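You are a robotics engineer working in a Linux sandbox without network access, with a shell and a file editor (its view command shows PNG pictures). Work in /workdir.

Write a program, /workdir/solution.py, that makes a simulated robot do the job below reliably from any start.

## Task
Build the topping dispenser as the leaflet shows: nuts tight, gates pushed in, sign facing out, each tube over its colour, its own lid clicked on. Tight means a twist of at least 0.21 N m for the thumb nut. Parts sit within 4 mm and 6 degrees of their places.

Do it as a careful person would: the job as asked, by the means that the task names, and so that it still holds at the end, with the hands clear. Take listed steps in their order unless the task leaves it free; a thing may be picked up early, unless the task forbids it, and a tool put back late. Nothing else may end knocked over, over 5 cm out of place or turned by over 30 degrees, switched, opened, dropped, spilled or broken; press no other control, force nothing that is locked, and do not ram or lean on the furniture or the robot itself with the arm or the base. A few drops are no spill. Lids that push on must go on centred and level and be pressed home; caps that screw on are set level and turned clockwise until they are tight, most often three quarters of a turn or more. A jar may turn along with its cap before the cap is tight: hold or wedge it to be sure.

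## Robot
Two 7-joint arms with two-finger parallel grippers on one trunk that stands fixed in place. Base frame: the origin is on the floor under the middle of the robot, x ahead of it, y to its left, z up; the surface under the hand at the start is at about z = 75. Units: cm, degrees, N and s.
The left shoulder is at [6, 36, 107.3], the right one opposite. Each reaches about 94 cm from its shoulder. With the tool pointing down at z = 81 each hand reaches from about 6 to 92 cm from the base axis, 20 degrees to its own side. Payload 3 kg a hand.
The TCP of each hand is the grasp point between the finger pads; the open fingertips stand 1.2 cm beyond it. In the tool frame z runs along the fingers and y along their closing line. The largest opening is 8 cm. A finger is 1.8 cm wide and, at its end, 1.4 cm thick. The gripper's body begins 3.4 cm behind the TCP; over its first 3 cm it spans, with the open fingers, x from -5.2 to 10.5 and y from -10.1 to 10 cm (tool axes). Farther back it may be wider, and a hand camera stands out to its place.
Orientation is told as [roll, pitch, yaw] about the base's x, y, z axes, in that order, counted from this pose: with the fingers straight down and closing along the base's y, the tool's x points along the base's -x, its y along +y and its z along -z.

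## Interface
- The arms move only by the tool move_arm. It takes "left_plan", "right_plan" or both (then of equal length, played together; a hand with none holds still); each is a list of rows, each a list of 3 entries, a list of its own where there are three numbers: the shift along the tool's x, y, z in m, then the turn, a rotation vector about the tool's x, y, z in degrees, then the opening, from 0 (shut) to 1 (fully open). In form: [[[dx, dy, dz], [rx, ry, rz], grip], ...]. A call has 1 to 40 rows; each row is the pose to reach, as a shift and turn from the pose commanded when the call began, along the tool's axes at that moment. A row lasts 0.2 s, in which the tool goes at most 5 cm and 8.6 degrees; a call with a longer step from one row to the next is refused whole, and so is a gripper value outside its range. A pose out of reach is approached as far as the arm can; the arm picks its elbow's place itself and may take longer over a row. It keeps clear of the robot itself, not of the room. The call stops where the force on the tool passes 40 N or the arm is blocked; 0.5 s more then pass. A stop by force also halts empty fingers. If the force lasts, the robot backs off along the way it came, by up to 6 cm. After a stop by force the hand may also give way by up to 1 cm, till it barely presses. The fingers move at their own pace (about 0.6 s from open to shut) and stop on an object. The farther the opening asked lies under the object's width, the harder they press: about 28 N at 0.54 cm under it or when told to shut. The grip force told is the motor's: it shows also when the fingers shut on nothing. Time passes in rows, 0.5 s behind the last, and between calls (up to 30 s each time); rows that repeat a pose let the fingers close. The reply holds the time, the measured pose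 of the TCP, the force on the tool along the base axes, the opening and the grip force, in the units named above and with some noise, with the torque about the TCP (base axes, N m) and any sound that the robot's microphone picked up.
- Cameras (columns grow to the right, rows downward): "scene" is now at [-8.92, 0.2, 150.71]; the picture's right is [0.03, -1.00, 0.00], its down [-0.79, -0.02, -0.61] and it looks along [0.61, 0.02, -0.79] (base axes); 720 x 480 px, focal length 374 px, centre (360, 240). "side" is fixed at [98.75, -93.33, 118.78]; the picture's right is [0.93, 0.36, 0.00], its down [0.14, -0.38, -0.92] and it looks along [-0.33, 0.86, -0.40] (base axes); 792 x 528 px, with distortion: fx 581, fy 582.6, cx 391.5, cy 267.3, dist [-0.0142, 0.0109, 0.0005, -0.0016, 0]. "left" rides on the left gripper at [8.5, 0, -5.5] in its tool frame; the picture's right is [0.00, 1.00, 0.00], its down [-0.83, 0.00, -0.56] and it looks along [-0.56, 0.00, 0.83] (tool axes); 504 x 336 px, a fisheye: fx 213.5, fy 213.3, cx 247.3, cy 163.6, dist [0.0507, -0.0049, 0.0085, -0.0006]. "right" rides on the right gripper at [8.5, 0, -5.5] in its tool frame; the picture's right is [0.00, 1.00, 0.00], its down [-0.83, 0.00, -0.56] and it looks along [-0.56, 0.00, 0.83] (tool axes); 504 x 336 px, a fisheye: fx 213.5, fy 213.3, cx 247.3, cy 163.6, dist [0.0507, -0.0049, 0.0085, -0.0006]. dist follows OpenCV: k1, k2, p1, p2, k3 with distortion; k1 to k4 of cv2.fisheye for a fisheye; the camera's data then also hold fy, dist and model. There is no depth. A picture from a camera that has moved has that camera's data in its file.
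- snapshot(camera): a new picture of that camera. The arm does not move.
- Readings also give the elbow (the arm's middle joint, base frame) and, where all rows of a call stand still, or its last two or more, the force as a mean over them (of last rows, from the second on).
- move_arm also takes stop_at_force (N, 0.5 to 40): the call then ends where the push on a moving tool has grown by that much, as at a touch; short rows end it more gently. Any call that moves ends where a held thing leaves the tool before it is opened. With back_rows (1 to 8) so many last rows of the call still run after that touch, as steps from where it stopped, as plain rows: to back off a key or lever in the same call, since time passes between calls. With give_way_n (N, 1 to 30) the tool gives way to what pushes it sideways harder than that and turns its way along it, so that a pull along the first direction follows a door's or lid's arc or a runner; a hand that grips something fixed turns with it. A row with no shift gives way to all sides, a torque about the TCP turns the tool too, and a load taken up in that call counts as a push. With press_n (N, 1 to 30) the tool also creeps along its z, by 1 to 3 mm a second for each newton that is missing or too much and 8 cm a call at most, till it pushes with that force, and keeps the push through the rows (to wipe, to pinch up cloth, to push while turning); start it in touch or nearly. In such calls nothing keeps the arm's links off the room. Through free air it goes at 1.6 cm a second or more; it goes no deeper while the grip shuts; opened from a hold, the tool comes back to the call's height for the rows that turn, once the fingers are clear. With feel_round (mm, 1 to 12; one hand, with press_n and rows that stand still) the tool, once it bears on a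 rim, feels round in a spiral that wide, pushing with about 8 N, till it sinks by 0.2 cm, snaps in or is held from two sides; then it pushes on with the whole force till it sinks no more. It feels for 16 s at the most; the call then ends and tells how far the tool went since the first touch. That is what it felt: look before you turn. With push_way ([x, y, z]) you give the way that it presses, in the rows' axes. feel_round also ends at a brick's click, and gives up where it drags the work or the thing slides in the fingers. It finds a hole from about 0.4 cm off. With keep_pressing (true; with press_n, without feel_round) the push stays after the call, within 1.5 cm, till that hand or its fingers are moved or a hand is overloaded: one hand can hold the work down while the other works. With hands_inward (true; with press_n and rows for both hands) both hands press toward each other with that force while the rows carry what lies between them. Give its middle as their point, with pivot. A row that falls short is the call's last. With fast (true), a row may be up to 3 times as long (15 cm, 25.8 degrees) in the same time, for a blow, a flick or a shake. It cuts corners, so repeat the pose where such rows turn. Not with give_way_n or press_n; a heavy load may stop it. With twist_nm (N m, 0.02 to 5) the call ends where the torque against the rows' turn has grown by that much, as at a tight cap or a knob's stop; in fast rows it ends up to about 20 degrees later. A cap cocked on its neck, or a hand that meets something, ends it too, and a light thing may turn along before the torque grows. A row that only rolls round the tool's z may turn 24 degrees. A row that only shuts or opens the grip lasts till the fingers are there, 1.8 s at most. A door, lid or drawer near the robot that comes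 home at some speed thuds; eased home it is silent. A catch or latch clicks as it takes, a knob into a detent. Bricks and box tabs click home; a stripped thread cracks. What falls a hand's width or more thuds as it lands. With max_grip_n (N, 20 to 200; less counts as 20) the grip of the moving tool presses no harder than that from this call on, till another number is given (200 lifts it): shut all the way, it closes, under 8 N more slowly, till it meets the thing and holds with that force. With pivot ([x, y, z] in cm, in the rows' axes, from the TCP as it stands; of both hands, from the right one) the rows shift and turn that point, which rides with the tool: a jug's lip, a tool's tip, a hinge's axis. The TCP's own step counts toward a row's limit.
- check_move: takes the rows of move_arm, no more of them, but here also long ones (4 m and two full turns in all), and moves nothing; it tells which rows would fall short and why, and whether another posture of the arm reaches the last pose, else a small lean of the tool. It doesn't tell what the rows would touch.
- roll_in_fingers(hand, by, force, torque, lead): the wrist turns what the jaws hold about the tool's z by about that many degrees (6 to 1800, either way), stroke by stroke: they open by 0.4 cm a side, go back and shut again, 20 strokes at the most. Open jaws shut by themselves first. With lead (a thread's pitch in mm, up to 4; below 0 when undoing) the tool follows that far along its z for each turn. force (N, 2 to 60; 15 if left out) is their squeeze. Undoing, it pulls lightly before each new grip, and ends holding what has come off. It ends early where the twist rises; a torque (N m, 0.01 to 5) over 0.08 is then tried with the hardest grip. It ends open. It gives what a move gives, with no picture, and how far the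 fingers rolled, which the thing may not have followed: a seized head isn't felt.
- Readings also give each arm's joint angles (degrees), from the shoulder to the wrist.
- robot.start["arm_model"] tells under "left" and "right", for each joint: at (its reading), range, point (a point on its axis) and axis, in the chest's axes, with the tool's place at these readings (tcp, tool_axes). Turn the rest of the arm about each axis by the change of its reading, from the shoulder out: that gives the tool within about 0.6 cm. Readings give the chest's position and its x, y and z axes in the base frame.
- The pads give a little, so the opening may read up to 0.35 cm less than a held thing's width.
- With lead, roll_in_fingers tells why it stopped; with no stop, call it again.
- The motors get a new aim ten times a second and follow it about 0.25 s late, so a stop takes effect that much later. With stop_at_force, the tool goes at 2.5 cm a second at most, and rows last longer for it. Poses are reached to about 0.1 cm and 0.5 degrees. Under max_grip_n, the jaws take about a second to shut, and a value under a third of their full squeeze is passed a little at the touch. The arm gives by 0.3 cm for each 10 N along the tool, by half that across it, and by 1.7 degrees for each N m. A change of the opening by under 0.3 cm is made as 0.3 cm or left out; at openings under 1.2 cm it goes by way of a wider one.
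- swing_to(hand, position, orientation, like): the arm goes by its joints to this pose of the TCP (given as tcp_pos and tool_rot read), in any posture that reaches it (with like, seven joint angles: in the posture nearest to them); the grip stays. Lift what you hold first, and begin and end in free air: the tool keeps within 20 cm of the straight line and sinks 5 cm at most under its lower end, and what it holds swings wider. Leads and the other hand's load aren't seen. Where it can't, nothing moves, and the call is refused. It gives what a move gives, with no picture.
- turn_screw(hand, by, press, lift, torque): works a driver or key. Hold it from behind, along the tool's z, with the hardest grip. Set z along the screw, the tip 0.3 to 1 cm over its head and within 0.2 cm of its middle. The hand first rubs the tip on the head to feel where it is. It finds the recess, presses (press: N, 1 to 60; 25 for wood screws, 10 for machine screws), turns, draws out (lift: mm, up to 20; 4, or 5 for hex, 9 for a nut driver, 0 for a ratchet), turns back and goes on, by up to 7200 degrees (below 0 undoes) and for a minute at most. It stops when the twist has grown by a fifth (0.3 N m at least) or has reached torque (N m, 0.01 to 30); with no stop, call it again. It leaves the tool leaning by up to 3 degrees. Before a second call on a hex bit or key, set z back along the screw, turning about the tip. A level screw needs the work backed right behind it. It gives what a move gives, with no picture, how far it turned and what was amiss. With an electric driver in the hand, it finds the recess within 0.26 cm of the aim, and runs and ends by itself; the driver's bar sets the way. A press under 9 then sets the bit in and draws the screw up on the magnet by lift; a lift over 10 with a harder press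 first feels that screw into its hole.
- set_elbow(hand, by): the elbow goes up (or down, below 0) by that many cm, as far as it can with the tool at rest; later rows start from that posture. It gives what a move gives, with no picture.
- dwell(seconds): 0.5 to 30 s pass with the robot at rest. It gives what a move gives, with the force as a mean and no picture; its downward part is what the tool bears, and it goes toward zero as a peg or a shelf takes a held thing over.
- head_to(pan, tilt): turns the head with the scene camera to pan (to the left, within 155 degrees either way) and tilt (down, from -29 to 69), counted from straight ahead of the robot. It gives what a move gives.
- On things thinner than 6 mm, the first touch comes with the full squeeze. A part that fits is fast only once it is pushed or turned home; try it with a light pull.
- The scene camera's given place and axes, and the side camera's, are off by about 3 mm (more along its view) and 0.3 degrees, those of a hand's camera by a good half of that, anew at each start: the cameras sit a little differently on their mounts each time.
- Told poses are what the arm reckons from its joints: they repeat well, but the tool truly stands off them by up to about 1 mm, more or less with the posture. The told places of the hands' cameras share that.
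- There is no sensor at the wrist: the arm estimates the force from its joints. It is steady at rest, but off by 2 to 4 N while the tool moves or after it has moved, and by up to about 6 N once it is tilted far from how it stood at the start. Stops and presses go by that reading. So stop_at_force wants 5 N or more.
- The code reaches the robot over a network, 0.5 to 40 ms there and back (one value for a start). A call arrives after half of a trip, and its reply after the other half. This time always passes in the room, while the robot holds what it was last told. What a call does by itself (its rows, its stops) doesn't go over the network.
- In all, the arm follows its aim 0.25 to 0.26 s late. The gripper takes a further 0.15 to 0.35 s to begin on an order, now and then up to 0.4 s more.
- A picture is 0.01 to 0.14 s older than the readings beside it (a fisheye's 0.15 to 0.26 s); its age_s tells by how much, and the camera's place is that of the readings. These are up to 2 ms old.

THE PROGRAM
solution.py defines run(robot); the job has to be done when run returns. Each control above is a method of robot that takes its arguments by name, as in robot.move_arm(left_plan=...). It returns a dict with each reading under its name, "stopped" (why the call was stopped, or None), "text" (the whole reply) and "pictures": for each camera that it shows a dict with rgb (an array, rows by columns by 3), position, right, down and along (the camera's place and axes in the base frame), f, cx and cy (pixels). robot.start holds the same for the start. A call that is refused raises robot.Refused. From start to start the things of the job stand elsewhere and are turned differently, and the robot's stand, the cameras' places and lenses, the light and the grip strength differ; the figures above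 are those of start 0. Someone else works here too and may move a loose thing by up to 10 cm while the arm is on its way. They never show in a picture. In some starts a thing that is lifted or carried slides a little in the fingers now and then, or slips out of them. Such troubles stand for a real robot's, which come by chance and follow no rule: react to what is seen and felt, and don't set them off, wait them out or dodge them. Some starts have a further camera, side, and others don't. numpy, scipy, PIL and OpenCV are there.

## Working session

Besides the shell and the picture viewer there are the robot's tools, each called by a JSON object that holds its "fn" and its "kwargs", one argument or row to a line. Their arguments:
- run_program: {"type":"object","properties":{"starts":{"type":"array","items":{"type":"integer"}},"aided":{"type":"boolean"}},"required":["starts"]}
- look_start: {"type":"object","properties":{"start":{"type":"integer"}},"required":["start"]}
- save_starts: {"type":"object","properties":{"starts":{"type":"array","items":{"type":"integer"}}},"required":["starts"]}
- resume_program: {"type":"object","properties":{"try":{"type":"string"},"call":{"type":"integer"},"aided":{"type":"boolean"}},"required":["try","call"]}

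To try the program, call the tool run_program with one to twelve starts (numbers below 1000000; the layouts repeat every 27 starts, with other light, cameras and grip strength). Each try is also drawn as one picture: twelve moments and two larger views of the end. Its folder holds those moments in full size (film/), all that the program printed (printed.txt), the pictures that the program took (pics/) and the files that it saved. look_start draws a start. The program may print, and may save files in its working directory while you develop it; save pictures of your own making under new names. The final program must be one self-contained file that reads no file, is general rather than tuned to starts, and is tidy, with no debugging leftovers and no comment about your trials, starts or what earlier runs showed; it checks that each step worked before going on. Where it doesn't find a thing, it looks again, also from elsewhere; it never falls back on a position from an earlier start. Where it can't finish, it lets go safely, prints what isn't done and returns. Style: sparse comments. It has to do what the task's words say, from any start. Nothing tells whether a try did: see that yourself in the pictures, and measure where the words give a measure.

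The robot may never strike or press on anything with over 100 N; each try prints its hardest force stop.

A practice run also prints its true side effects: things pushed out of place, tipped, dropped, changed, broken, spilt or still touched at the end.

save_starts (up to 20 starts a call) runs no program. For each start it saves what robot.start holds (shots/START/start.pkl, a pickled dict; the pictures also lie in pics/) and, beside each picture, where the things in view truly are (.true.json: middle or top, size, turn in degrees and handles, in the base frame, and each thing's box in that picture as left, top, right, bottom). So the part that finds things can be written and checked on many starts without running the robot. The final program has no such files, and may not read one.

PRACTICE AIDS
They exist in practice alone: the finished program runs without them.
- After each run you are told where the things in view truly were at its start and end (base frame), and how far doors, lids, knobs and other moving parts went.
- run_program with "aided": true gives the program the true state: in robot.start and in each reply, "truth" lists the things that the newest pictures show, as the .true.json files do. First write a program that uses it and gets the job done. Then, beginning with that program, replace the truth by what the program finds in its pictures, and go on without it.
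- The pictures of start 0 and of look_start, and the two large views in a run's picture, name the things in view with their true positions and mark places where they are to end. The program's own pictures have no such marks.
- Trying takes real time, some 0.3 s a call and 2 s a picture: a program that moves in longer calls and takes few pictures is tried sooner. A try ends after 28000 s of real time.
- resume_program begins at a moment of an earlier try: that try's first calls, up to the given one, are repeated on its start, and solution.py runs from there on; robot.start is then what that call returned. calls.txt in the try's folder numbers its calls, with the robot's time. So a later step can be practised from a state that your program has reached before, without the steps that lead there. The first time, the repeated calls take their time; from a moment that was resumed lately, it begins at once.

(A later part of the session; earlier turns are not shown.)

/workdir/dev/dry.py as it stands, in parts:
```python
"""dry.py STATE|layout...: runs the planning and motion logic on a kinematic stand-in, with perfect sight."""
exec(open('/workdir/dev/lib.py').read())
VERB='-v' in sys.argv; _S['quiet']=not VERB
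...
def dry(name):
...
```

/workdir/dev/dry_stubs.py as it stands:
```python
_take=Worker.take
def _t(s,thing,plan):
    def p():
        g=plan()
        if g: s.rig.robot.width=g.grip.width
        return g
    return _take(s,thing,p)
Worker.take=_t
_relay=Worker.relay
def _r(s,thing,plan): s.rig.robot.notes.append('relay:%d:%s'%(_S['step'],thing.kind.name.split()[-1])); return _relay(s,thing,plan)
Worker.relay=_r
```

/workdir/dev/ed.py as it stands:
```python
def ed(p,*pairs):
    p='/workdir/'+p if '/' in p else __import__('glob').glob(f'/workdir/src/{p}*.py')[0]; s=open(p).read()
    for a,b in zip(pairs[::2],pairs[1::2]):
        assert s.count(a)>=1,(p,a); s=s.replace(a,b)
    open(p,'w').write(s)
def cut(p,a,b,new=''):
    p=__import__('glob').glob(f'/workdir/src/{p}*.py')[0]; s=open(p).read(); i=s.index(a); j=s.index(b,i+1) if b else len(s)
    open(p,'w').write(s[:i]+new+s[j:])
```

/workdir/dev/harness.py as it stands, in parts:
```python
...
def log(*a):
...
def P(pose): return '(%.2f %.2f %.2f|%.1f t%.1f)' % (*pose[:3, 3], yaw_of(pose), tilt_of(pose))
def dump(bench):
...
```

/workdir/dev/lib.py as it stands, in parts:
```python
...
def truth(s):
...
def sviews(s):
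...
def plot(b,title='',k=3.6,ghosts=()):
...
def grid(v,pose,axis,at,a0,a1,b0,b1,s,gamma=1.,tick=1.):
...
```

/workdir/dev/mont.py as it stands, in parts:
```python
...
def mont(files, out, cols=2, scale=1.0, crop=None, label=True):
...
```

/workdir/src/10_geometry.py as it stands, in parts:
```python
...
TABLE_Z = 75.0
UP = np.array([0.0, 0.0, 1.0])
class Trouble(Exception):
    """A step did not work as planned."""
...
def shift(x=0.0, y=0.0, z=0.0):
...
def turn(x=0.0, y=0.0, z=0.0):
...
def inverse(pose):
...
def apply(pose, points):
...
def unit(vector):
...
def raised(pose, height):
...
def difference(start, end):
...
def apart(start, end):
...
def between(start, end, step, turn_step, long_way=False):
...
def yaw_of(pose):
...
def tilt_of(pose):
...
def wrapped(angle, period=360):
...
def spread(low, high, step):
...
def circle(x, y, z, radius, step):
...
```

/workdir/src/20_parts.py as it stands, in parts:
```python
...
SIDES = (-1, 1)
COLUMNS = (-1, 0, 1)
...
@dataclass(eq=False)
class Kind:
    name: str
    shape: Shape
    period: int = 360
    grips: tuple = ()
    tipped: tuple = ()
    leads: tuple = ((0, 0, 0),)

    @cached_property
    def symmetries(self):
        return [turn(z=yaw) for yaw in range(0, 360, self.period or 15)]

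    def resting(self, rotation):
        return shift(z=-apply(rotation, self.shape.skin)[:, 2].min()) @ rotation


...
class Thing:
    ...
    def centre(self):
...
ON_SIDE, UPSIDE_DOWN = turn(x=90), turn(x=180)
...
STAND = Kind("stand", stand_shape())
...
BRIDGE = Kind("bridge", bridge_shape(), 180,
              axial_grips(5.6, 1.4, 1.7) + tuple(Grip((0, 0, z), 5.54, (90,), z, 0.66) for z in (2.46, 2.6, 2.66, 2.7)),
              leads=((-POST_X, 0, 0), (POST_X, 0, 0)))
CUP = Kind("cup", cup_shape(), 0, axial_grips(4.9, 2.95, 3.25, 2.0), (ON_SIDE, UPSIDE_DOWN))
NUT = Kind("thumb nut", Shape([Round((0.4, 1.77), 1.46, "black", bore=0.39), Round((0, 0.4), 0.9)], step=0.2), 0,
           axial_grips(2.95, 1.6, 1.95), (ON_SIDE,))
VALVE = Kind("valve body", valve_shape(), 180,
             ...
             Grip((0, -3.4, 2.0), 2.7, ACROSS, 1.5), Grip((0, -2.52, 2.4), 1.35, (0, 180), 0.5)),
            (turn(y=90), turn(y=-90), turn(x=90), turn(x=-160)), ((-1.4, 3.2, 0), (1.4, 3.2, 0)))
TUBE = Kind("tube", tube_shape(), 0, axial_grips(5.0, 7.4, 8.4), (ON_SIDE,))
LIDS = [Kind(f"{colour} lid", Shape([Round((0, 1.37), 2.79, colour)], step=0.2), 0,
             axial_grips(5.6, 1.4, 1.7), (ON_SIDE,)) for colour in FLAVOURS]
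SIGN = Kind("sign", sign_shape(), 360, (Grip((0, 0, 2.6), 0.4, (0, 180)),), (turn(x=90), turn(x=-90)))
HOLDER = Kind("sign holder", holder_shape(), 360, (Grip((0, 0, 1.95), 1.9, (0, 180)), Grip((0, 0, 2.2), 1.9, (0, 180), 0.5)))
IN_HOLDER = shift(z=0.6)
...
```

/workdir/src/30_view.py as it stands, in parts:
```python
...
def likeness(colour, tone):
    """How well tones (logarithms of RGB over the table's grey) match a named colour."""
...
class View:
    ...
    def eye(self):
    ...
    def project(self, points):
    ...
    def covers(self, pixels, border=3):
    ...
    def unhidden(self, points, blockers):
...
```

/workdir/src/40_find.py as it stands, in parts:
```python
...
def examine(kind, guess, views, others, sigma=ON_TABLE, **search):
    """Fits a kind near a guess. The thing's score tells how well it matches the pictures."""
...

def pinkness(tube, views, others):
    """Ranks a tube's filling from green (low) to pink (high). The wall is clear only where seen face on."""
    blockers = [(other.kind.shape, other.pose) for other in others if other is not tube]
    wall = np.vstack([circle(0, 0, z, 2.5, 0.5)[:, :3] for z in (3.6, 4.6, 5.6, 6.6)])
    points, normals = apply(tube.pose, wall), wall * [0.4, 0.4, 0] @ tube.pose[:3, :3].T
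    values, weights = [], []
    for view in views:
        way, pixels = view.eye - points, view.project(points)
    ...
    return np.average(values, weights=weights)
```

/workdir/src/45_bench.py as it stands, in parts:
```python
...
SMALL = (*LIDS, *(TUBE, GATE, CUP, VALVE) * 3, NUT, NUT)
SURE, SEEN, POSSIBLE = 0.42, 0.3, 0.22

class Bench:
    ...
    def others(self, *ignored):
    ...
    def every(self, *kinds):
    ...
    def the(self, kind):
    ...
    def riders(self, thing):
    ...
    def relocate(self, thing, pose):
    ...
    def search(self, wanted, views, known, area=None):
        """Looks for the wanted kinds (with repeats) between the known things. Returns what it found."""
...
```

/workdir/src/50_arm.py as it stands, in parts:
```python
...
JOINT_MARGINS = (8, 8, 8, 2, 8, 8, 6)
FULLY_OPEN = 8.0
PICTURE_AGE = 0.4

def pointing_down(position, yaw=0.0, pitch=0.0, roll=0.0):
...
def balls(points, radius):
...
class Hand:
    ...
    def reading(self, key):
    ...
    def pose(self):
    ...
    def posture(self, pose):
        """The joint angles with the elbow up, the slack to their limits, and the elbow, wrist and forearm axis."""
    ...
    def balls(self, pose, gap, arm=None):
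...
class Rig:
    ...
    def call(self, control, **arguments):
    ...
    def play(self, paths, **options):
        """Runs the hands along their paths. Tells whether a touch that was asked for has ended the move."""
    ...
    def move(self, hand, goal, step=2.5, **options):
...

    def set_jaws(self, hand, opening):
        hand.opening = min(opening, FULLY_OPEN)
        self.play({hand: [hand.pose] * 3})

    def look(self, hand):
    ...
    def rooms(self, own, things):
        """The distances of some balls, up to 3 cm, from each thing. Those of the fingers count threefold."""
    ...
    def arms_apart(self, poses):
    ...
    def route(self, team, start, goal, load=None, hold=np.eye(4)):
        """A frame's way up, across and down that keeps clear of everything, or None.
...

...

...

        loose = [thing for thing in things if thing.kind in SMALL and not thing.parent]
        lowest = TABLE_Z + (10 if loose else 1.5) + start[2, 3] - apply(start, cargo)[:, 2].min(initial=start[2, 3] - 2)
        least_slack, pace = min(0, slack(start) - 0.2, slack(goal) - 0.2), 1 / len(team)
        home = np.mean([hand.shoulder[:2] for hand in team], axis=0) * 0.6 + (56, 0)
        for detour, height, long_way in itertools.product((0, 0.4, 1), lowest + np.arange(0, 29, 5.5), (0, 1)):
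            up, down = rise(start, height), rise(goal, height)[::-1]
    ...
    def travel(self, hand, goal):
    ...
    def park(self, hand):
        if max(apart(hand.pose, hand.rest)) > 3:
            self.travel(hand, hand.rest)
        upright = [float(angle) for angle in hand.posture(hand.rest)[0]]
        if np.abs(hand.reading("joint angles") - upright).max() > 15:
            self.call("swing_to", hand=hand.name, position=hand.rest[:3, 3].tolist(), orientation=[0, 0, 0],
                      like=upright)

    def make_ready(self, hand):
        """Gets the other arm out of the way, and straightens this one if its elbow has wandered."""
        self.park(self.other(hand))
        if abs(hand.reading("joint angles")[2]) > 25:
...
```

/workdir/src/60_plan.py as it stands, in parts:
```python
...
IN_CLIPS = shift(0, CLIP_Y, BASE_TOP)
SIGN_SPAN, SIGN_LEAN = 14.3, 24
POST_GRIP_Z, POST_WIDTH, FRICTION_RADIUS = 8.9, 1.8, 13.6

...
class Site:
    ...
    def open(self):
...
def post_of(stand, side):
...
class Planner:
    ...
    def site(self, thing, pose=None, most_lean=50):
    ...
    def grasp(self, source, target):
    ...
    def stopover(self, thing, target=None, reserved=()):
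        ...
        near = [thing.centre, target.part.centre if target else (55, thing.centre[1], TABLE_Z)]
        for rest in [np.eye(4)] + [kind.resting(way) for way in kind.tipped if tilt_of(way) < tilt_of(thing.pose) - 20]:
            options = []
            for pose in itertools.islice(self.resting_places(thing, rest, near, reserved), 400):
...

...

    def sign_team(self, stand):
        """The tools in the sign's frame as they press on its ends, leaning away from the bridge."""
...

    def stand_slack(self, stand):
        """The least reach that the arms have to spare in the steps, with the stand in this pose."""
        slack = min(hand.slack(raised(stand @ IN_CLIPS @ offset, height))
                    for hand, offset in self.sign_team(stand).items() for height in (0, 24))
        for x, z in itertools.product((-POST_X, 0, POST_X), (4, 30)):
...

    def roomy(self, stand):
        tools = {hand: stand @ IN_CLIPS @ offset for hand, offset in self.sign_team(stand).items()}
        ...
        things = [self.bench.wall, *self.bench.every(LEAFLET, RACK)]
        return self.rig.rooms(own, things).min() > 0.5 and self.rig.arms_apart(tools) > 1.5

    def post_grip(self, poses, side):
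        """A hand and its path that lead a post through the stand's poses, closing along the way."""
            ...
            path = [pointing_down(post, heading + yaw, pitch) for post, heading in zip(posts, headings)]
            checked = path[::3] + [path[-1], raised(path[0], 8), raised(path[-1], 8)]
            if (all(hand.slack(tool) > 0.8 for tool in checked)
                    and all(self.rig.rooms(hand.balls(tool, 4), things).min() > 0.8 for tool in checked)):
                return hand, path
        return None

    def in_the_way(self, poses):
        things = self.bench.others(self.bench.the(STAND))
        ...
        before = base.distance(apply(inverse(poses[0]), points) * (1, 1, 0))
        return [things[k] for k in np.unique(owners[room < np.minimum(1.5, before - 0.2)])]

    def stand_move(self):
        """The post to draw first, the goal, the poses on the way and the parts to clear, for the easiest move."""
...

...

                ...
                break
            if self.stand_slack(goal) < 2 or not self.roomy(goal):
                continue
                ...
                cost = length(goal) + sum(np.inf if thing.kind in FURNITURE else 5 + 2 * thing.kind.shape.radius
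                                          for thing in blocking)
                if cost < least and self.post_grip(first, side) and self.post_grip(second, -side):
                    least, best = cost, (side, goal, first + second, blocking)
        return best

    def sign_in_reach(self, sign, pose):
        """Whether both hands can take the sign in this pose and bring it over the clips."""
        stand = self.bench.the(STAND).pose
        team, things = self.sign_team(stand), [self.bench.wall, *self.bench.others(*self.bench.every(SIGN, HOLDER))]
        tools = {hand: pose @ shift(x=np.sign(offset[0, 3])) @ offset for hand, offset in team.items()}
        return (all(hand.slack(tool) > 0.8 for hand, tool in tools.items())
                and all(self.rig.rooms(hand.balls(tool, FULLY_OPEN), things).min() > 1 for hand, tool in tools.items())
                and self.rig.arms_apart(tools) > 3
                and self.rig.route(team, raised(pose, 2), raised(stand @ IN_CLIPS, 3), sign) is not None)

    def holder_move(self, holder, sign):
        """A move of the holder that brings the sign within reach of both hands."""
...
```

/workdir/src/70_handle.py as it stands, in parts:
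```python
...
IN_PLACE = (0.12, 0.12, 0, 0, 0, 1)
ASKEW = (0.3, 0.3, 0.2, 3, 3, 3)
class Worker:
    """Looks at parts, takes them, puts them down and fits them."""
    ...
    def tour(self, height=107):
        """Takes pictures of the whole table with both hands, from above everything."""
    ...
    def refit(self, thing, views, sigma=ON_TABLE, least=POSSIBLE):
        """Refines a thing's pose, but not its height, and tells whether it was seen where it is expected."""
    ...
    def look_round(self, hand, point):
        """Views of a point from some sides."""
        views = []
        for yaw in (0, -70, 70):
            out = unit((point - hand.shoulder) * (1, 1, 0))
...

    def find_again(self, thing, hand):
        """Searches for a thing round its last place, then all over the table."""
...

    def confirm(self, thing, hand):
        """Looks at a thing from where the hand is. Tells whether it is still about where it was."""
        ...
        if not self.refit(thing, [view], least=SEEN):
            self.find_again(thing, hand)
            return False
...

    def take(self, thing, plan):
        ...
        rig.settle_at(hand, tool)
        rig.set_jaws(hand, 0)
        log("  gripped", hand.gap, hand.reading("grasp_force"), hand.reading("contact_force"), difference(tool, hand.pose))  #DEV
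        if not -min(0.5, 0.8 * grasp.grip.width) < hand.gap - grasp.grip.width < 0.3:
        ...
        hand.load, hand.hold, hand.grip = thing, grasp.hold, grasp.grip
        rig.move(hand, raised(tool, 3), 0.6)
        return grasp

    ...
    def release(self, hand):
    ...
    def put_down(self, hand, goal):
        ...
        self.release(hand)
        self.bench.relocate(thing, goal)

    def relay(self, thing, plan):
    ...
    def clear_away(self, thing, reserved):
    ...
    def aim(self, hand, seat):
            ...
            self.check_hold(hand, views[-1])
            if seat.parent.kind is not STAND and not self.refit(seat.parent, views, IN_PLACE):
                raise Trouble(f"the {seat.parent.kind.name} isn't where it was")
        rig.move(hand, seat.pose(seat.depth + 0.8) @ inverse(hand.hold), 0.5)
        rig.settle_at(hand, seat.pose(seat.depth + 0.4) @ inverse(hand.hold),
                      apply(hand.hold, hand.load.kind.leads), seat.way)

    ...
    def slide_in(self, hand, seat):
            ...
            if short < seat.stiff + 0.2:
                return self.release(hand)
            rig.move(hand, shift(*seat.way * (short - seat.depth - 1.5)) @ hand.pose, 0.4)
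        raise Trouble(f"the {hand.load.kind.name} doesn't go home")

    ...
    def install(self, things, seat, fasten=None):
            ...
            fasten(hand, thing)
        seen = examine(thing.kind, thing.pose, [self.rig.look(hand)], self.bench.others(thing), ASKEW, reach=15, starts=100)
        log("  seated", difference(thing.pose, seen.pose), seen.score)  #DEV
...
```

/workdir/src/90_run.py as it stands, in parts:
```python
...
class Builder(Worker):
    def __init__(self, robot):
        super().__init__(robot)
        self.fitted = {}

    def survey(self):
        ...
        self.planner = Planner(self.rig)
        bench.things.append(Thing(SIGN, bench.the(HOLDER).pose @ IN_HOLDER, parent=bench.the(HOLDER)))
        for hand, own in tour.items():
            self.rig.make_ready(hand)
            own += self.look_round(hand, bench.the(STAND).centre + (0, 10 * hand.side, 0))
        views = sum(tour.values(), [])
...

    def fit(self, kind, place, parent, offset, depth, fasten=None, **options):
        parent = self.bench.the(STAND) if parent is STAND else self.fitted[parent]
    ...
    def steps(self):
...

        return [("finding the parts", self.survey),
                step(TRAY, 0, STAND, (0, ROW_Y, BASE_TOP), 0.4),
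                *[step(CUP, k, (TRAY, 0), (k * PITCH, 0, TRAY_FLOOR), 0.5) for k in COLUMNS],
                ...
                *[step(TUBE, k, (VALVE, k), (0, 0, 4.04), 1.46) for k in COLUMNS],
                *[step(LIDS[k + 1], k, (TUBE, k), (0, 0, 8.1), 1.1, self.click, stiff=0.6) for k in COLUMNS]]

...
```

```bash
cd /workdir && cat > /tmp/e.py <<'EOF'
exec(open('/workdir/dev/ed.py').read())
ed('60','SIGN_SPAN, SIGN_LEAN = 14.3, 24\n','SIGN_SPAN, SIGN_LEAN, SIGN_SPLAY = 14.15, 23, 6\n')
cut('60','    def sign_team(self','    def stand_slack','''    def sign_team(self, stand, wider=0.0):
        """The tools in the sign's frame as the backs of two open fingers press on its ends, clear of the bridge."""
        ends = {hand: hand.side * np.sign(stand[1, 0]) for hand in self.rig.hands}
        return {hand: pointing_down((end * (SIGN_SPAN + wider), -1.25, 2.75), 90 - end * SIGN_SPLAY, -SIGN_LEAN)
                for hand, end in ends.items()}

''')
ed('60','''        team, things = self.sign_team(stand), [self.bench.wall, *self.bench.others(*self.bench.every(SIGN, HOLDER))]
        tools = {hand: pose @ shift(x=np.sign(offset[0, 3])) @ offset for hand, offset in team.items()}
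        return (all(hand.slack(tool) > 0.8 for hand, tool in tools.items())''','''        team, things = self.sign_team(stand), [self.bench.wall, *self.bench.others(*self.bench.every(SIGN, HOLDER))]
        tools = {hand: pose @ offset for hand, offset in self.sign_team(stand, 1).items()}
        return (all(hand.slack(raised(tool, height)) > 0.8 for hand, tool in tools.items() for height in (0, 6))''',
'for height in (0, 24))','for height in (0, 8))',
'''        for rest in [np.eye(4)] + [kind.resting(way) for way in kind.tipped if tilt_of(way) < tilt_of(thing.pose) - 20]:
            options = []''','''        leaning = [turn(*angle * unit(np.cross(thing.pose[2, :3], UP))) for angle in kind.rights_itself]
        ways = [way for way in (*leaning, *kind.tipped) if tilt_of(way) < tilt_of(thing.pose) - 20]
        for rest in [np.eye(4), *map(kind.resting, ways)]:
            options = []''')
ed('20','    leads: tuple = ((0, 0, 0),)\n','    rights_itself: tuple = ()\n    leads: tuple = ((0, 0, 0),)\n','(ON_SIDE, UPSIDE_DOWN))','(ON_SIDE, UPSIDE_DOWN), (15, 30))','1.6, 1.95), (ON_SIDE,))','1.6, 1.95), (ON_SIDE,), (15, 30))','1.4, 1.7), (ON_SIDE,))','1.4, 1.7), (ON_SIDE,), (15, 30))',
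'turn(x=-160)), ((-1.4','turn(x=-160)), (15, 30), ((-1.4','''class Kind:
''','''class Kind:
    """A sort of thing: its symmetry, grips, ways to lie, tilts that it drops back from and points that go in first."""
''')
ed('50','''        loose = [thing for thing in things if thing.kind in SMALL and not thing.parent]
        lowest = TABLE_Z + (10 if loose else 1.5) + start[2, 3] - apply(start, cargo)[:, 2].min(initial=start[2, 3] - 2)
''','''        lowest = TABLE_Z + (2 + max(pose[2, 3] - apply(pose, cargo)[:, 2].min() for pose in (start, goal)) if load else 12)
''','itertools.product((0, 0.4, 1), lowest + np.arange(0, 29, 5.5), (0, 1))','itertools.product((0, 0.4, 1), lowest + RISES, (0, 1))','FULLY_OPEN = 8.0\n','RISES = np.array([0, 3, 6, 10, 15, 21, 28])\nFULLY_OPEN = 8.0\nGENTLE, FIRM = 20, 200\n',
'''    def set_jaws(self, hand, opening):
        hand.opening = min(opening, FULLY_OPEN)
        self.play({hand: [hand.pose] * 3})
''','''    def set_jaws(self, hand, opening, squeeze=FIRM):
        hand.opening = min(opening, FULLY_OPEN)
        self.play({hand: [hand.pose] * 3}, max_grip_n=squeeze)

    def carry(self, team, path, **options):
        return self.play({hand: [pose @ offset for pose in path] for hand, offset in team.items()}, **options)
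''',
'''            self.travel(hand, hand.rest)
        upright = [float(angle) for angle in hand.posture(hand.rest)[0]]
        if np.abs(hand.reading("joint angles") - upright).max() > 15:
            self.call("swing_to", hand=hand.name, position=hand.rest[:3, 3].tolist(), orientation=[0, 0, 0],
                      like=upright)
''','''            self.travel(hand, hand.rest)
        if np.abs(hand.reading("joint angles") - hand.posture(hand.rest)[0]).max() > 15:
            self.straighten(hand, hand.rest[:3, 3])

    def straighten(self, hand, position):
        """Points the tool straight down in free air, with the elbow up."""
        self.call("swing_to", hand=hand.name, position=position.tolist(), orientation=[0, 0, 0],
                  like=[float(angle) for angle in hand.posture(pointing_down(position))[0]])
''')
ed('70','''        rig.set_jaws(hand, 0)
        log("  gripped"''','''        rig.set_jaws(hand, 0, GENTLE if thing.kind in SMALL else FIRM)
        log("  gripped"''',
'''        rig.move(hand, seat.pose(seat.depth + 0.8) @ inverse(hand.hold), 0.5)
''','''        rig.move(hand, seat.pose(seat.depth + 0.8) @ inverse(hand.hold), 0.5, max_grip_n=FIRM)
''',
'''            if seat.parent.kind is not STAND and not self.refit(seat.parent, views, IN_PLACE):''','''            if not self.refit(seat.parent, views, FIXED if seat.parent.kind is STAND else IN_PLACE, FAINT):''',
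'ASKEW =','FIXED = (0.001, 0.001, 0, 0, 0, 0)\nASKEW =',
'''                return self.release(hand)
            rig.call("set_elbow"''','''                rig.move(hand, raised(hand.pose, 9), 1.5)
                rig.straighten(hand, tool[:3, 3] + 9 * UP)
                return self.measure_stand(hand)
            rig.call("set_elbow"''',
'''        rig.move(hand, raised(tool, 3), 0.6)
        return grasp''','''        rig.move(hand, raised(tool, 2), 0.6)
        return grasp''',
'''        self.bench.relocate(thing, goal)
''','''        if tilt_of(goal) < 40:
            goal = shift(*goal[:2, 3], TABLE_Z) @ turn(z=yaw_of(goal))
        self.bench.relocate(thing, goal)
''',
'''        views = []
        for yaw in (0, -70, 70):''','''        views, hand.opening = [], FULLY_OPEN
        self.rig.make_ready(hand)
        for yaw in (0, -70, 70):''',
'''        seen = examine(thing.kind, thing.pose, [self.rig.look(hand)]''','''        seen = examine(thing.kind, thing.pose, [self.rig.look(hand)]''')
ed('45','SURE, SEEN, POSSIBLE = 0.42, 0.3, 0.22','SURE, SEEN, POSSIBLE, FAINT = 0.42, 0.3, 0.22, 0.15')
cut('70','    def find_again(self','    def confirm','''    def nearer_hand(self, point):
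        return self.rig.hands[int(point[1] < 0)]

    def find_again(self, thing):
        """Searches for a thing from round its last place, then from all over the table, and looks closely at it."""
        bench, views = self.bench, []
        known = bench.others(thing, *bench.riders(thing))

        def search_near(centre, reach):
            views.extend(self.look_round(self.nearer_hand(centre), centre))
            reach += thing.kind.shape.radius
            return bench.search([thing.kind], views, known, (centre[:2] - reach, centre[:2] + reach))

        found = search_near(thing.centre, 25)
        if not found or found[0].score < SURE:
            for hand in self.rig.hands:
                self.rig.park(hand)
            views += sum(self.tour().values(), [])
            found = bench.search([thing.kind], views, known)
        if found and np.linalg.norm(found[0].centre - thing.centre) > 12:
            found = search_near(found[0].centre, 5)
        log("  found again", thing.kind.name, [(P(each.pose), round(each.score, 2)) for each in found])  #DEV
        if not found:
            raise Trouble(f"the {thing.kind.name} can't be found")
        bench.relocate(thing, found[0].pose)

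    def measure_stand(self, *hands):
        stand = self.bench.the(STAND)
        views = [view for hand in hands for view in self.look_round(hand, stand.centre)]
        if not self.refit(stand, views, least=SEEN):
            self.find_again(stand)
        for bridge in self.bench.every(BRIDGE):
            if bridge.parent:
                self.refit(bridge, views, IN_PLACE)

''')
ed('70','self.find_again(thing, hand)','self.find_again(thing)')
ed('90','''        self.fitted = {}
''','''        self.fitted, self.holder_home = {}, None
''',
'''        bench.things.append(Thing(SIGN, bench.the(HOLDER).pose @ IN_HOLDER, parent=bench.the(HOLDER)))
        for hand, own in tour.items():
            self.rig.make_ready(hand)
''','''        holder = bench.the(HOLDER)
        bench.things.append(Thing(SIGN, holder.pose @ IN_HOLDER, parent=holder))
        for hand, own in tour.items():
''',
'''    def fit(self, kind''','''    def draw_post(self, side, course, goal):
        """Slides the stand over the table by one of its posts."""
        rig, stand = self.rig, self.bench.the(STAND)
        for _ in range(3):
            poses = course(stand.pose, side, goal)
            if np.linalg.norm(post_of(poses[-1], side) - post_of(stand.pose, side)) < 0.5:
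                return
            hand, path = self.planner.post_grip(poses, side)
            if not hand or self.planner.in_the_way(poses, 0.5):
                return
            rig.make_ready(hand)
            hand.opening = FULLY_OPEN
            rig.travel(hand, raised(path[0], 9))
            if self.confirm(stand, hand):
                rig.set_jaws(hand, 4)
                if rig.move(hand, path[0], 0.5, stop_at_force=8) and apart(hand.pose, path[0])[0] > 0.5:
                    raise Trouble("the fingers met something beside the post")
                rig.set_jaws(hand, 0)
                log("  draw", course.__name__, hand.name, P(stand.pose), P(poses[-1]), hand.gap)  #DEV
                if abs(hand.gap - POST_WIDTH) < 0.5:
                    rig.play({hand: path + path[-1:]})
                rig.set_jaws(hand, 4)
                rig.move(hand, raised(hand.pose, 6), 1)
                self.bench.relocate(stand, poses[-1])
                return self.measure_stand(hand)

    def place_stand(self):
        """Brings the stand to where both hands will reach its front, clearing its way first."""
        stand, planner = self.bench.the(STAND), self.planner
        for _ in range(5):
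            if planner.stand_slack(stand.pose) > 0.8 and planner.roomy(stand.pose, 0.5):
                return
            side, goal, poses, blocking = planner.stand_move()
            log(" stand", P(stand.pose), side, P(goal), [thing.kind.name for thing in blocking])  #DEV
            for thing in blocking:
                self.clear_away(thing, [Thing(STAND, pose) for pose in poses[::-3]])
            self.draw_post(side, towed, goal)
            self.draw_post(-side, swung, goal)
        raise Trouble("the stand doesn't come within reach")

    def read_sign(self, sign, holder):
        """Measures where the sign stands and which way it faces."""
        views = self.look_round(self.nearer_hand(sign.centre), sign.centre)
        if not self.refit(holder, views):
            self.find_again(holder)
        blockers = self.bench.blockers(sign)
        labels = [colourfulness(holder.pose @ turn(z=yaw) @ IN_HOLDER, views, blockers) for yaw in (0, 180)]
        log("  labels", labels)  #DEV
        if labels[1] > labels[0]:
            self.bench.relocate(holder, holder.pose @ turn(z=180))

    def clamp_sign(self, sign, stand):
        """Takes the sign between both hands, as one hand round it would not fit under the bridge."""
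        rig, wide = self.rig, self.planner.sign_team(stand.pose, 1)
        for hand in rig.hands:
            hand.opening = FULLY_OPEN
            rig.park(hand)
        for hand in rig.hands:
            rig.travel(hand, raised(sign.pose @ wide[hand], 4))
        if not self.refit(sign, [rig.look(hand) for hand in rig.hands], FIXED):
            raise Trouble("the sign isn't where it was")
        if rig.carry(wide, between(raised(sign.pose, 4), sign.pose, 0.4, 5), stop_at_force=8):
            raise Trouble("the fingers met something beside the sign")
        slack = self.squeeze(wide, sign)
        for wider in (0.5, 0.2, 0, -0.1, -0.2):
            team = self.planner.sign_team(stand.pose, wider)
            rig.carry(team, [sign.pose] * 3)
            log("  squeeze", wider, self.squeeze(team, sign) - slack, [hand.gap for hand in team])  #DEV
            if wider <= 0 and self.squeeze(team, sign) - slack > 6:
                return team
        rig.carry(wide, [sign.pose] * 2)
        raise Trouble("the sign isn't between the fingers")

    def squeeze(self, team, sign):
        return np.mean([np.sign(offset[0, 3]) * hand.reading("contact_force") @ sign.pose[:3, 0]
                        for hand, offset in team.items()])

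    def lower_sign(self, team, sign, goal):
        """Carries the sign to a slot and tries round its mouth till it goes in."""
        rig = self.rig
        path = rig.route(team, raised(sign.pose, 2), raised(goal, 3), sign)
        if path is None:
            return False
        rig.carry(team, between(sign.pose, raised(sign.pose, 2), 0.4, 5) + path)
        sign.pose = path[-1]  #DEV
        [rig.look(hand) for hand in team]  #DEV
        for x, y, yaw in sorted(itertools.product((0, 1, -1), repeat=3), key=np.count_nonzero):
            aim = goal @ shift(0.14 * x, 0.14 * y) @ turn(z=0.7 * yaw)
            rig.carry(team, [raised(aim, 1.6)] * 3)
            rig.carry(team, between(raised(aim, 1.6), aim, 0.12, 5), stop_at_force=5)
            short = max(hand.pose[2, 3] - (aim @ offset)[2, 3] for hand, offset in team.items())
            sign.pose = raised(aim, short)
            log("  sign", x, y, yaw, short, self.squeeze(team, sign), [hand.reading("contact_force") for hand in team])  #DEV
            if short < 0.4:
                return True
        return False

    def fit_sign(self):
        rig, planner = self.rig, self.planner
        sign, holder, stand = map(self.bench.the, (SIGN, HOLDER, STAND))
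        self.measure_stand(*rig.hands)
        self.read_sign(sign, holder)
        if not planner.sign_in_reach(sign, sign.pose, 0.4):
            self.holder_home = holder.pose if self.holder_home is None else self.holder_home
            self.relay(holder, lambda: planner.holder_move(holder, sign))
            self.read_sign(sign, holder)
        team = self.clamp_sign(sign, stand)
        fitted = self.lower_sign(team, sign, stand.pose @ IN_CLIPS)
        if not fitted:
            self.lower_sign(team, sign, holder.pose @ IN_HOLDER)
        wide = planner.sign_team(stand.pose, 1)
        rig.carry(wide, [sign.pose] * 3 + between(sign.pose, sign.pose @ shift(0, -0.5, 5), 0.7, 5))
        views = [rig.look(hand) for hand in team]
        if not fitted:
            raise Trouble("the sign doesn't go into its clips")
        sign.pose, sign.parent = stand.pose @ IN_CLIPS, stand
        seen = examine(SIGN, sign.pose, views, self.bench.others(sign), ASKEW, reach=15, starts=100)
        log("  seated", difference(sign.pose, seen.pose), seen.score)  #DEV

    def return_holder(self):
        holder, planner = self.bench.the(HOLDER), self.planner
        if self.holder_home is not None:
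            self.relay(holder, lambda: planner.grasp(planner.site(holder), planner.site(holder, self.holder_home)))

    def fit(self, kind''',
'''self.survey),
''','''self.survey), ("stand", self.place_stand),
''','''stiff=0.6) for k in COLUMNS]]''','''stiff=0.6) for k in COLUMNS],
                ("sign", self.fit_sign), ("putting the sign's holder back", self.return_holder)]''')
ed('40','def pinkness(','''def colourfulness(sign, views, blockers):
    """The evidence that the sign's front shows its green and pink labels; below zero where it is seen blank."""
    points, total = apply(sign, [(x, -0.25, z) for x in spread(-2, 8, 0.3) for z in (1.5, 2.3)]), 0
    for view in views:
        pixels = view.project(points)
        tones = view.tones(pixels[None])[0]
        seen = view.covers(pixels) & view.unhidden(points, blockers)
        facing = max(-unit(view.eye - sign[:3, 3]) @ sign[:3, 1], 0)
        total += facing ** 2 * (np.maximum(likeness("green", tones), likeness("pink", tones)) - 0.2) @ seen
    return total


def pinkness(''')
ed('60','def roomy(self, stand):','def roomy(self, stand, room):','return self.rig.rooms(own, things).min() > 0.5 and self.rig.arms_apart(tools) > 1.5','''turning = np.vstack([circle(*post_of(stand, side) + 7 * UP, 10.8, 2)[:, :3] for side in SIDES])
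        return (self.rig.rooms(np.vstack([own, balls(turning, 0.1)]), things).min() > room
                and self.rig.arms_apart(tools) > 1 + room)''','not self.roomy(goal):','not self.roomy(goal, 1.5):',
'''                return hand, path
        return None''','''                return hand, path
        return None, None''','def in_the_way(self, poses):','def in_the_way(self, poses, margin=1.5):','np.minimum(1.5, before - 0.2)','np.minimum(margin, before - 0.2)',
'self.post_grip(first, side) and self.post_grip(second, -side):','self.post_grip(first, side)[0] and self.post_grip(second, -side)[0]:',
'''blocking)
        return best''','''blocking)
        if best is None:
            raise Trouble("there is no place for the stand")
        return best''','def sign_in_reach(self, sign, pose):','def sign_in_reach(self, sign, pose, margin=1.2):','height)) > 0.8 for hand','height)) > margin for hand','things).min() > 1 for hand','things).min() > margin for hand','self.rig.arms_apart(tools) > 3','self.rig.arms_apart(tools) > 1.5 + margin',
'''            checked = path[::3]''','''            checked = path[::3]''')
EOF
python /tmp/e.py; cat >> dev/dry_stubs.py <<'EOF'
Worker.look_round=lambda *a:[]
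Builder.read_sign=lambda *a:None
Builder.squeeze=lambda s,team,sign:100*(15-abs(list(team.values())[0][0,3]))
_dp=Builder.draw_post
def _d(s,side,course,goal):
    s.rig.robot.width=1.8; a=s.bench.the(STAND).pose; _dp(s,side,course,goal); b=s.bench.the(STAND).pose
    s.rig.robot.notes.append('%s%.0f/%.0f'%(course.__name__[0],np.linalg.norm(post_of(a,side)-post_of(b,side)),apart(a,b)[1]))
Builder.draw_post=_d
EOF
cat > dev/dryall.sh <<'EOF'
#!/bin/bash
cd /workdir; L=${@:-$(seq 0 26)}; echo $L | tr ' ' '\n' | xargs -P 2 -n 1 timeout 500 python dev/dry.py 2>&1 | sed 's/relay://g; s/ _t / /; s/ _r / /' | sort -n | cut -c1-260
EOF
chmod +x dev/dryall.sh; time dev/dryall.sh 10 16 0 4
```

```text
                                              ~~^^^^^^^^
                                              ~~^^^^^^^^
                                              ~~^^^^^^^^
                                              ~~^^^^^^^^
                    ~~~^^^
                    ~~~^^^
                    ~~~^^^
                    ~~~^^^
    if abs(wrapped(yaw_of(b.the(HOLDER).pose)-sg['turn']))>90: b.the(HOLDER).pose=b.the(HOLDER).pose@turn(z=180)
    if abs(wrapped(yaw_of(b.the(HOLDER).pose)-sg['turn']))>90: b.the(HOLDER).pose=b.the(HOLDER).pose@turn(z=180)
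    if abs(wrapped(yaw_of(b.the(HOLDER).pose)-sg['turn']))>90: b.the(HOLDER).pose=b.the(HOLDER).pose@turn(z=180)
    if abs(wrapped(yaw_of(b.the(HOLDER).pose)-sg['turn']))>90: b.the(HOLDER).pose=b.the(HOLDER).pose@turn(z=180)
    if n[0]!='-': B=dry(n)
    if n[0]!='-': B=dry(n)
    if n[0]!='-': B=dry(n)
    if n[0]!='-': B=dry(n)
  File "/workdir/dev/dry.py", line 40, in dry
  File "/workdir/dev/dry.py", line 40, in dry
  File "/workdir/dev/dry.py", line 40, in dry
  File "/workdir/dev/dry.py", line 40, in dry
  File "/workdir/dev/dry.py", line 60, in <module>
  File "/workdir/dev/dry.py", line 60, in <module>
  File "/workdir/dev/dry.py", line 60, in <module>
  File "/workdir/dev/dry.py", line 60, in <module>
KeyError: 'turn'
KeyError: 'turn'
KeyError: 'turn'
KeyError: 'turn'
Traceback (most recent call last):
Traceback (most recent call last):
Traceback (most recent call last):
Traceback (most recent call last):
real	0m0.836s
user	0m1.410s
sys	0m0.166s
```

```bash
cd /workdir && sed -i 's/ | sort -n | cut/ | grep "^[0-9]\\|Error\\|src\/" | sort -nu | cut/' dev/dryall.sh && cat dev/d1.py
```

```text
exec(open('dev/lib.py').read())
for s in map(int,sys.argv[1:]):
    t0=time.time(); vs=sviews(s); T=truth(s); b=Bench(vs)
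    def d(t):
        c=t.centre; hit=[u for u in T if NAMES[u['name']] is t.kind and np.hypot(*(c[:2]-u['centre'][:2]))<1.2]
        if hit: E.append(c[:2]-hit[0]['centre'][:2])
        return '' if t.score>.42 and (hit or t.kind not in NAMES.values()) else f"{t.kind.name[:4]}{100*t.score:.0f}"+('*' if hit else f"({c[0]:.0f},{c[1]:.0f})")+('T%d'%tilt_of(t.pose) if tilt_of(t.pose)>1 else '')+' '
    F=b.search(LARGE+SMALL,vs,b.things); E=[]; b.things+=F
    pk=[(min(T,key=lambda u:np.hypot(*(t.centre[:2]-u['centre'][:2])))['name'][:3],round(float(pinkness(t,vs,b.things)),2)) for t in b.every(TUBE)]
    print(s,'wall%.0f'%b.wall.pose[1,3],len(F),''.join(map(d,F)),np.abs(E).max(0),[v for k,v in sorted(pk)],flush=True)
    pickle.dump([(t.kind.name,t.pose,t.score,t.flavour,t.fitted) for t in [b.table,b.wall]+b.things],open(f'benches/{s}.pkl','wb'))
```

```bash
cd /workdir && cat > /tmp/e.py <<'EOF'
exec(open('/workdir/dev/lib.py').read()); exec(open('/workdir/dev/ed.py').read())
t=truth(0)[0]; print(t); key=[k for k in t if 'turn' in k or 'yaw' in k][0]
ed('dev/dry.py',"sg['turn']","sg[%r]"%key)
ed('dev/d1.py',"    pickle.dump([(t.kind.name,t.pose,t.score,t.flavour,t.fitted)","    for t,f in zip(sorted(b.every(TUBE),key=lambda t:pinkness(t,vs,b.things)),('green','brown','pink')): t.flavour=f\n    pickle.dump([(t.kind.name,t.pose,t.score,t.flavour)",
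",flush=True)",",'sign',[round(float(colourfulness(p@IN_HOLDER,vs,b.blockers())),1) for p in sorted((b.the(HOLDER).pose@turn(z=y) for y in(0,180)),key=lambda p:abs(wrapped(yaw_of(p)-[u for u in T if 'sign' in u['name']][0][%r])))],flush=True)"%key)
EOF
python /tmp/e.py; time (seq 0 26 | xargs -P 2 -n 1 python dev/d1.py 2>&1 | sort -n)
```

```text
{'name': 'dispenser stand', 'centre': [70.8, -0.1, 80.9], 'size': [31.6, 12.2, 11.8], 'yaw': -179.0, 'tilt': 0, 'foot_top_z': [75.0, 86.8], 'box': [71, 70, 193, 226]}
0 wall58 22  [0.27 0.19] [0.07, -0.33, 0.29] sign [-2.0, -4.8]
1 wall68 22 sign41(63,-19)  [0.34 0.2 ] [0.06, -0.26, 0.3] sign [-0.3, -19.4]
2 wall63 22 sign36(74,-30) slid30*  [0.49 0.27] [0.06, -0.3, 0.31] sign [0.0, -44.3]
3 wall68 22  [0.23 0.37] [0.07, -0.31, 0.31] sign [-1.1, -8.7]
4 wall-78 22  [0.12 0.12] [0.08, -0.31, 0.32] sign [-10.9, 0.0]
5 wall63 22 sign41(62,-29) tube42* slid37*  [0.15 0.23] [0.06, -0.37, 0.31] sign [-1.8, -6.5]
6 wall68 22 sign37(62,-26)  [0.38 0.29] [0.05, -0.31, 0.31] sign [-0.0, -11.0]
7 wall-83 22  [0.26 0.2 ] [0.08, -0.34, 0.3] sign [9.4, 0.0]
8 wall68 22  [0.49 0.3 ] [0.08, -0.29, 0.33] sign [-0.9, -22.7]
9 wall-83 22  [0.17 0.17] [0.11, -0.32, 0.32] sign [-5.0, 0.0]
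10 wall68 22 tube41* tube39*  [0.38 0.29] [0.07, -0.3, 0.3] sign [-0.0, -13.3]
11 wall63 22 tube32*  [0.44 0.76] [0.07, -0.26, 0.32] sign [-1.6, -10.4]
12 wall68 22 sign38(56,-21)  [0.38 0.46] [0.08, -0.33, 0.3] sign [-0.5, -9.1]
13 wall68 22 tube41*  [0.29 0.21] [0.07, -0.31, 0.32] sign [-0.0, -11.6]
14 wall68 22  [0.23 0.18] [0.05, -0.31, 0.3] sign [-0.1, -13.2]
15 wall58 22 tube40*  [0.26 0.21] [0.05, -0.33, 0.28] sign [-0.0, -24.7]
16 wall68 22 tube38*  [0.41 0.33] [0.06, -0.3, 0.31] sign [-0.0, -11.4]
17 wall-63 22 tube42* brow34(90,23)  [0.18 0.13] [0.04, -0.31, 0.22] sign [-4.2, -4.7]
18 wall68 22  [0.24 0.32] [0.08, -0.27, 0.33] sign [-0.4, -8.7]
19 wall68 22  [0.19 0.26] [0.06, -0.31, 0.23] sign [-0.1, -9.2]
20 wall68 22 tube40*  [0.2  0.22] [0.08, -0.26, 0.32] sign [-0.7, -10.7]
21 wall68 22 sign39(65,-27)  [0.24 0.47] [0.06, -0.29, 0.28] sign [-1.7, -9.4]
22 wall68 22 sign36(65,-16)  [0.28 0.21] [0.07, -0.3, 0.31] sign [-1.6, -9.7]
23 wall-83 22  [0.36 0.31] [0.08, -0.34, 0.3] sign [1.9, 0.0]
24 wall68 22  [0.2  0.16] [0.04, -0.28, 0.31] sign [-1.6, -6.0]
25 wall58 22 tube41*  [0.14 0.35] [0.07, -0.22, 0.3] sign [-0.2, -7.3]
26 wall58 22 sign41(66,-33) tube36*  [0.35 0.38] [0.05, -0.3, 0.23] sign [-3.7, -6.6]
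real	3m33.333s
user	6m51.769s
sys	0m3.943s
```

```bash
cd /workdir && time dev/dryall.sh 10 16 0 4 2 5
```

```text
0 FAIL 1 stand: there is no way to take the bridge [clear_away relay take] calls 0 rows 0 17s 1:bridge 
2 FAIL 2 crumb tray: there is no way to take the crumb tray [install relay take] calls 29 rows 233 9s 1:bridge t4/8 s5/10 2:tray {(1, 'stand'): np.float64(-2.0)}
4 FAIL 22 putting the sign's holder back: the left hand has no free way [_r relay take travel] calls 498 rows 3544 81s 1:tray 1:gate 1:nut 1:gate 1:gate 1:cup t13/26 s56/169 8:nut 17:tube 18:lid 20:lid 21:holder 22:holder {(14, 'valve body'): np.float64(-0.2),
5 FAIL 17 tube: there is no way to take the tube [install relay take] calls 334 rows 2109 60s 1:cup 1:body 1:gate 1:nut t11/11 s35/78 8:tube 11:body 17:tube 
10 ok calls 380 rows 2622 39s 13:gate 14:tube 21:holder 22:holder {(18, 'leaflet'): np.float64(-0.5), (21, 'sign'): np.float64(-0.5), (21, 'leaflet'): np.float64(-0.7), (21, 'green lid'): np.float64(-0.1)}
16 FAIL 5 cup: the left hand has no free way [install slide_in aim travel] calls 55 rows 339 13s  
real	1m52.477s
user	3m40.023s
sys	0m0.547s
```

```bash
cd /workdir && cat > /tmp/t5.py <<'EOF'
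exec(open('/workdir/dev/lib.py').read())
ims=[]
for s in (4,9,17,7,23,10):
    b=bench(s); vs=sviews(s); y=[u for u in truth(s) if 'sign' in u['name']][0]['yaw']; p=min((b.the(HOLDER).pose@turn(z=k) for k in(0,180)),key=lambda p:abs(wrapped(yaw_of(p)-y)))@IN_HOLDER
    if s==10: p=p@turn(z=180)
    v=max(vs,key=lambda v:-unit(v.eye-p[:3,3])@p[:3,1]/np.linalg.norm(v.eye-p[:3,3])*v.covers(v.project(p[:3,3]))*v.unhidden(p[None,:3,3]+2*UP,b.blockers(b.the(HOLDER)))[0])
    ims.append(grid(v,p,'y',-.2,-11,11,-1,4,25,.8)); print(s,v.eye-p[:3,3],[v.tones(v.project(apply(p,[(x,-.2,1.8)]))[None])[0,0] for x in(0,6)])
mont(ims,'/tmp/m.png',3)
mont([plot(bench(s),s) for s in(0,2,4,5,16,10)],'/tmp/n.png',3)
EOF
python /tmp/t5.py
```

```text
4 [-33.57   2.06  39.39] [array([-0.15, -0.48, -0.5 ], dtype=float32), array([-0.31, -0.3 , -0.53], dtype=float32)]
9 [-30.7    5.12  39.68] [array([-0.22, -0.55, -0.55], dtype=float32), array([-0.47, -0.41, -0.64], dtype=float32)]
17 [-23.47   9.32  39.35] [array([-0.02, -0.31, -0.37], dtype=float32), array([-0.25, -0.22, -0.45], dtype=float32)]
7 [-29.78   3.56  39.37] [array([ 0.08, -0.24, -0.19], dtype=float32), array([-0.3 , -0.17, -0.45], dtype=float32)]
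23 [-32.84   5.22  39.44] [array([-0.2 , -0.5 , -0.49], dtype=float32), array([-0.44, -0.34, -0.59], dtype=float32)]
10 [-30.5  -14.86  39.67] [array([-0.25, -0.28, -0.32], dtype=float32), array([-0.29, -0.28, -0.32], dtype=float32)]
```

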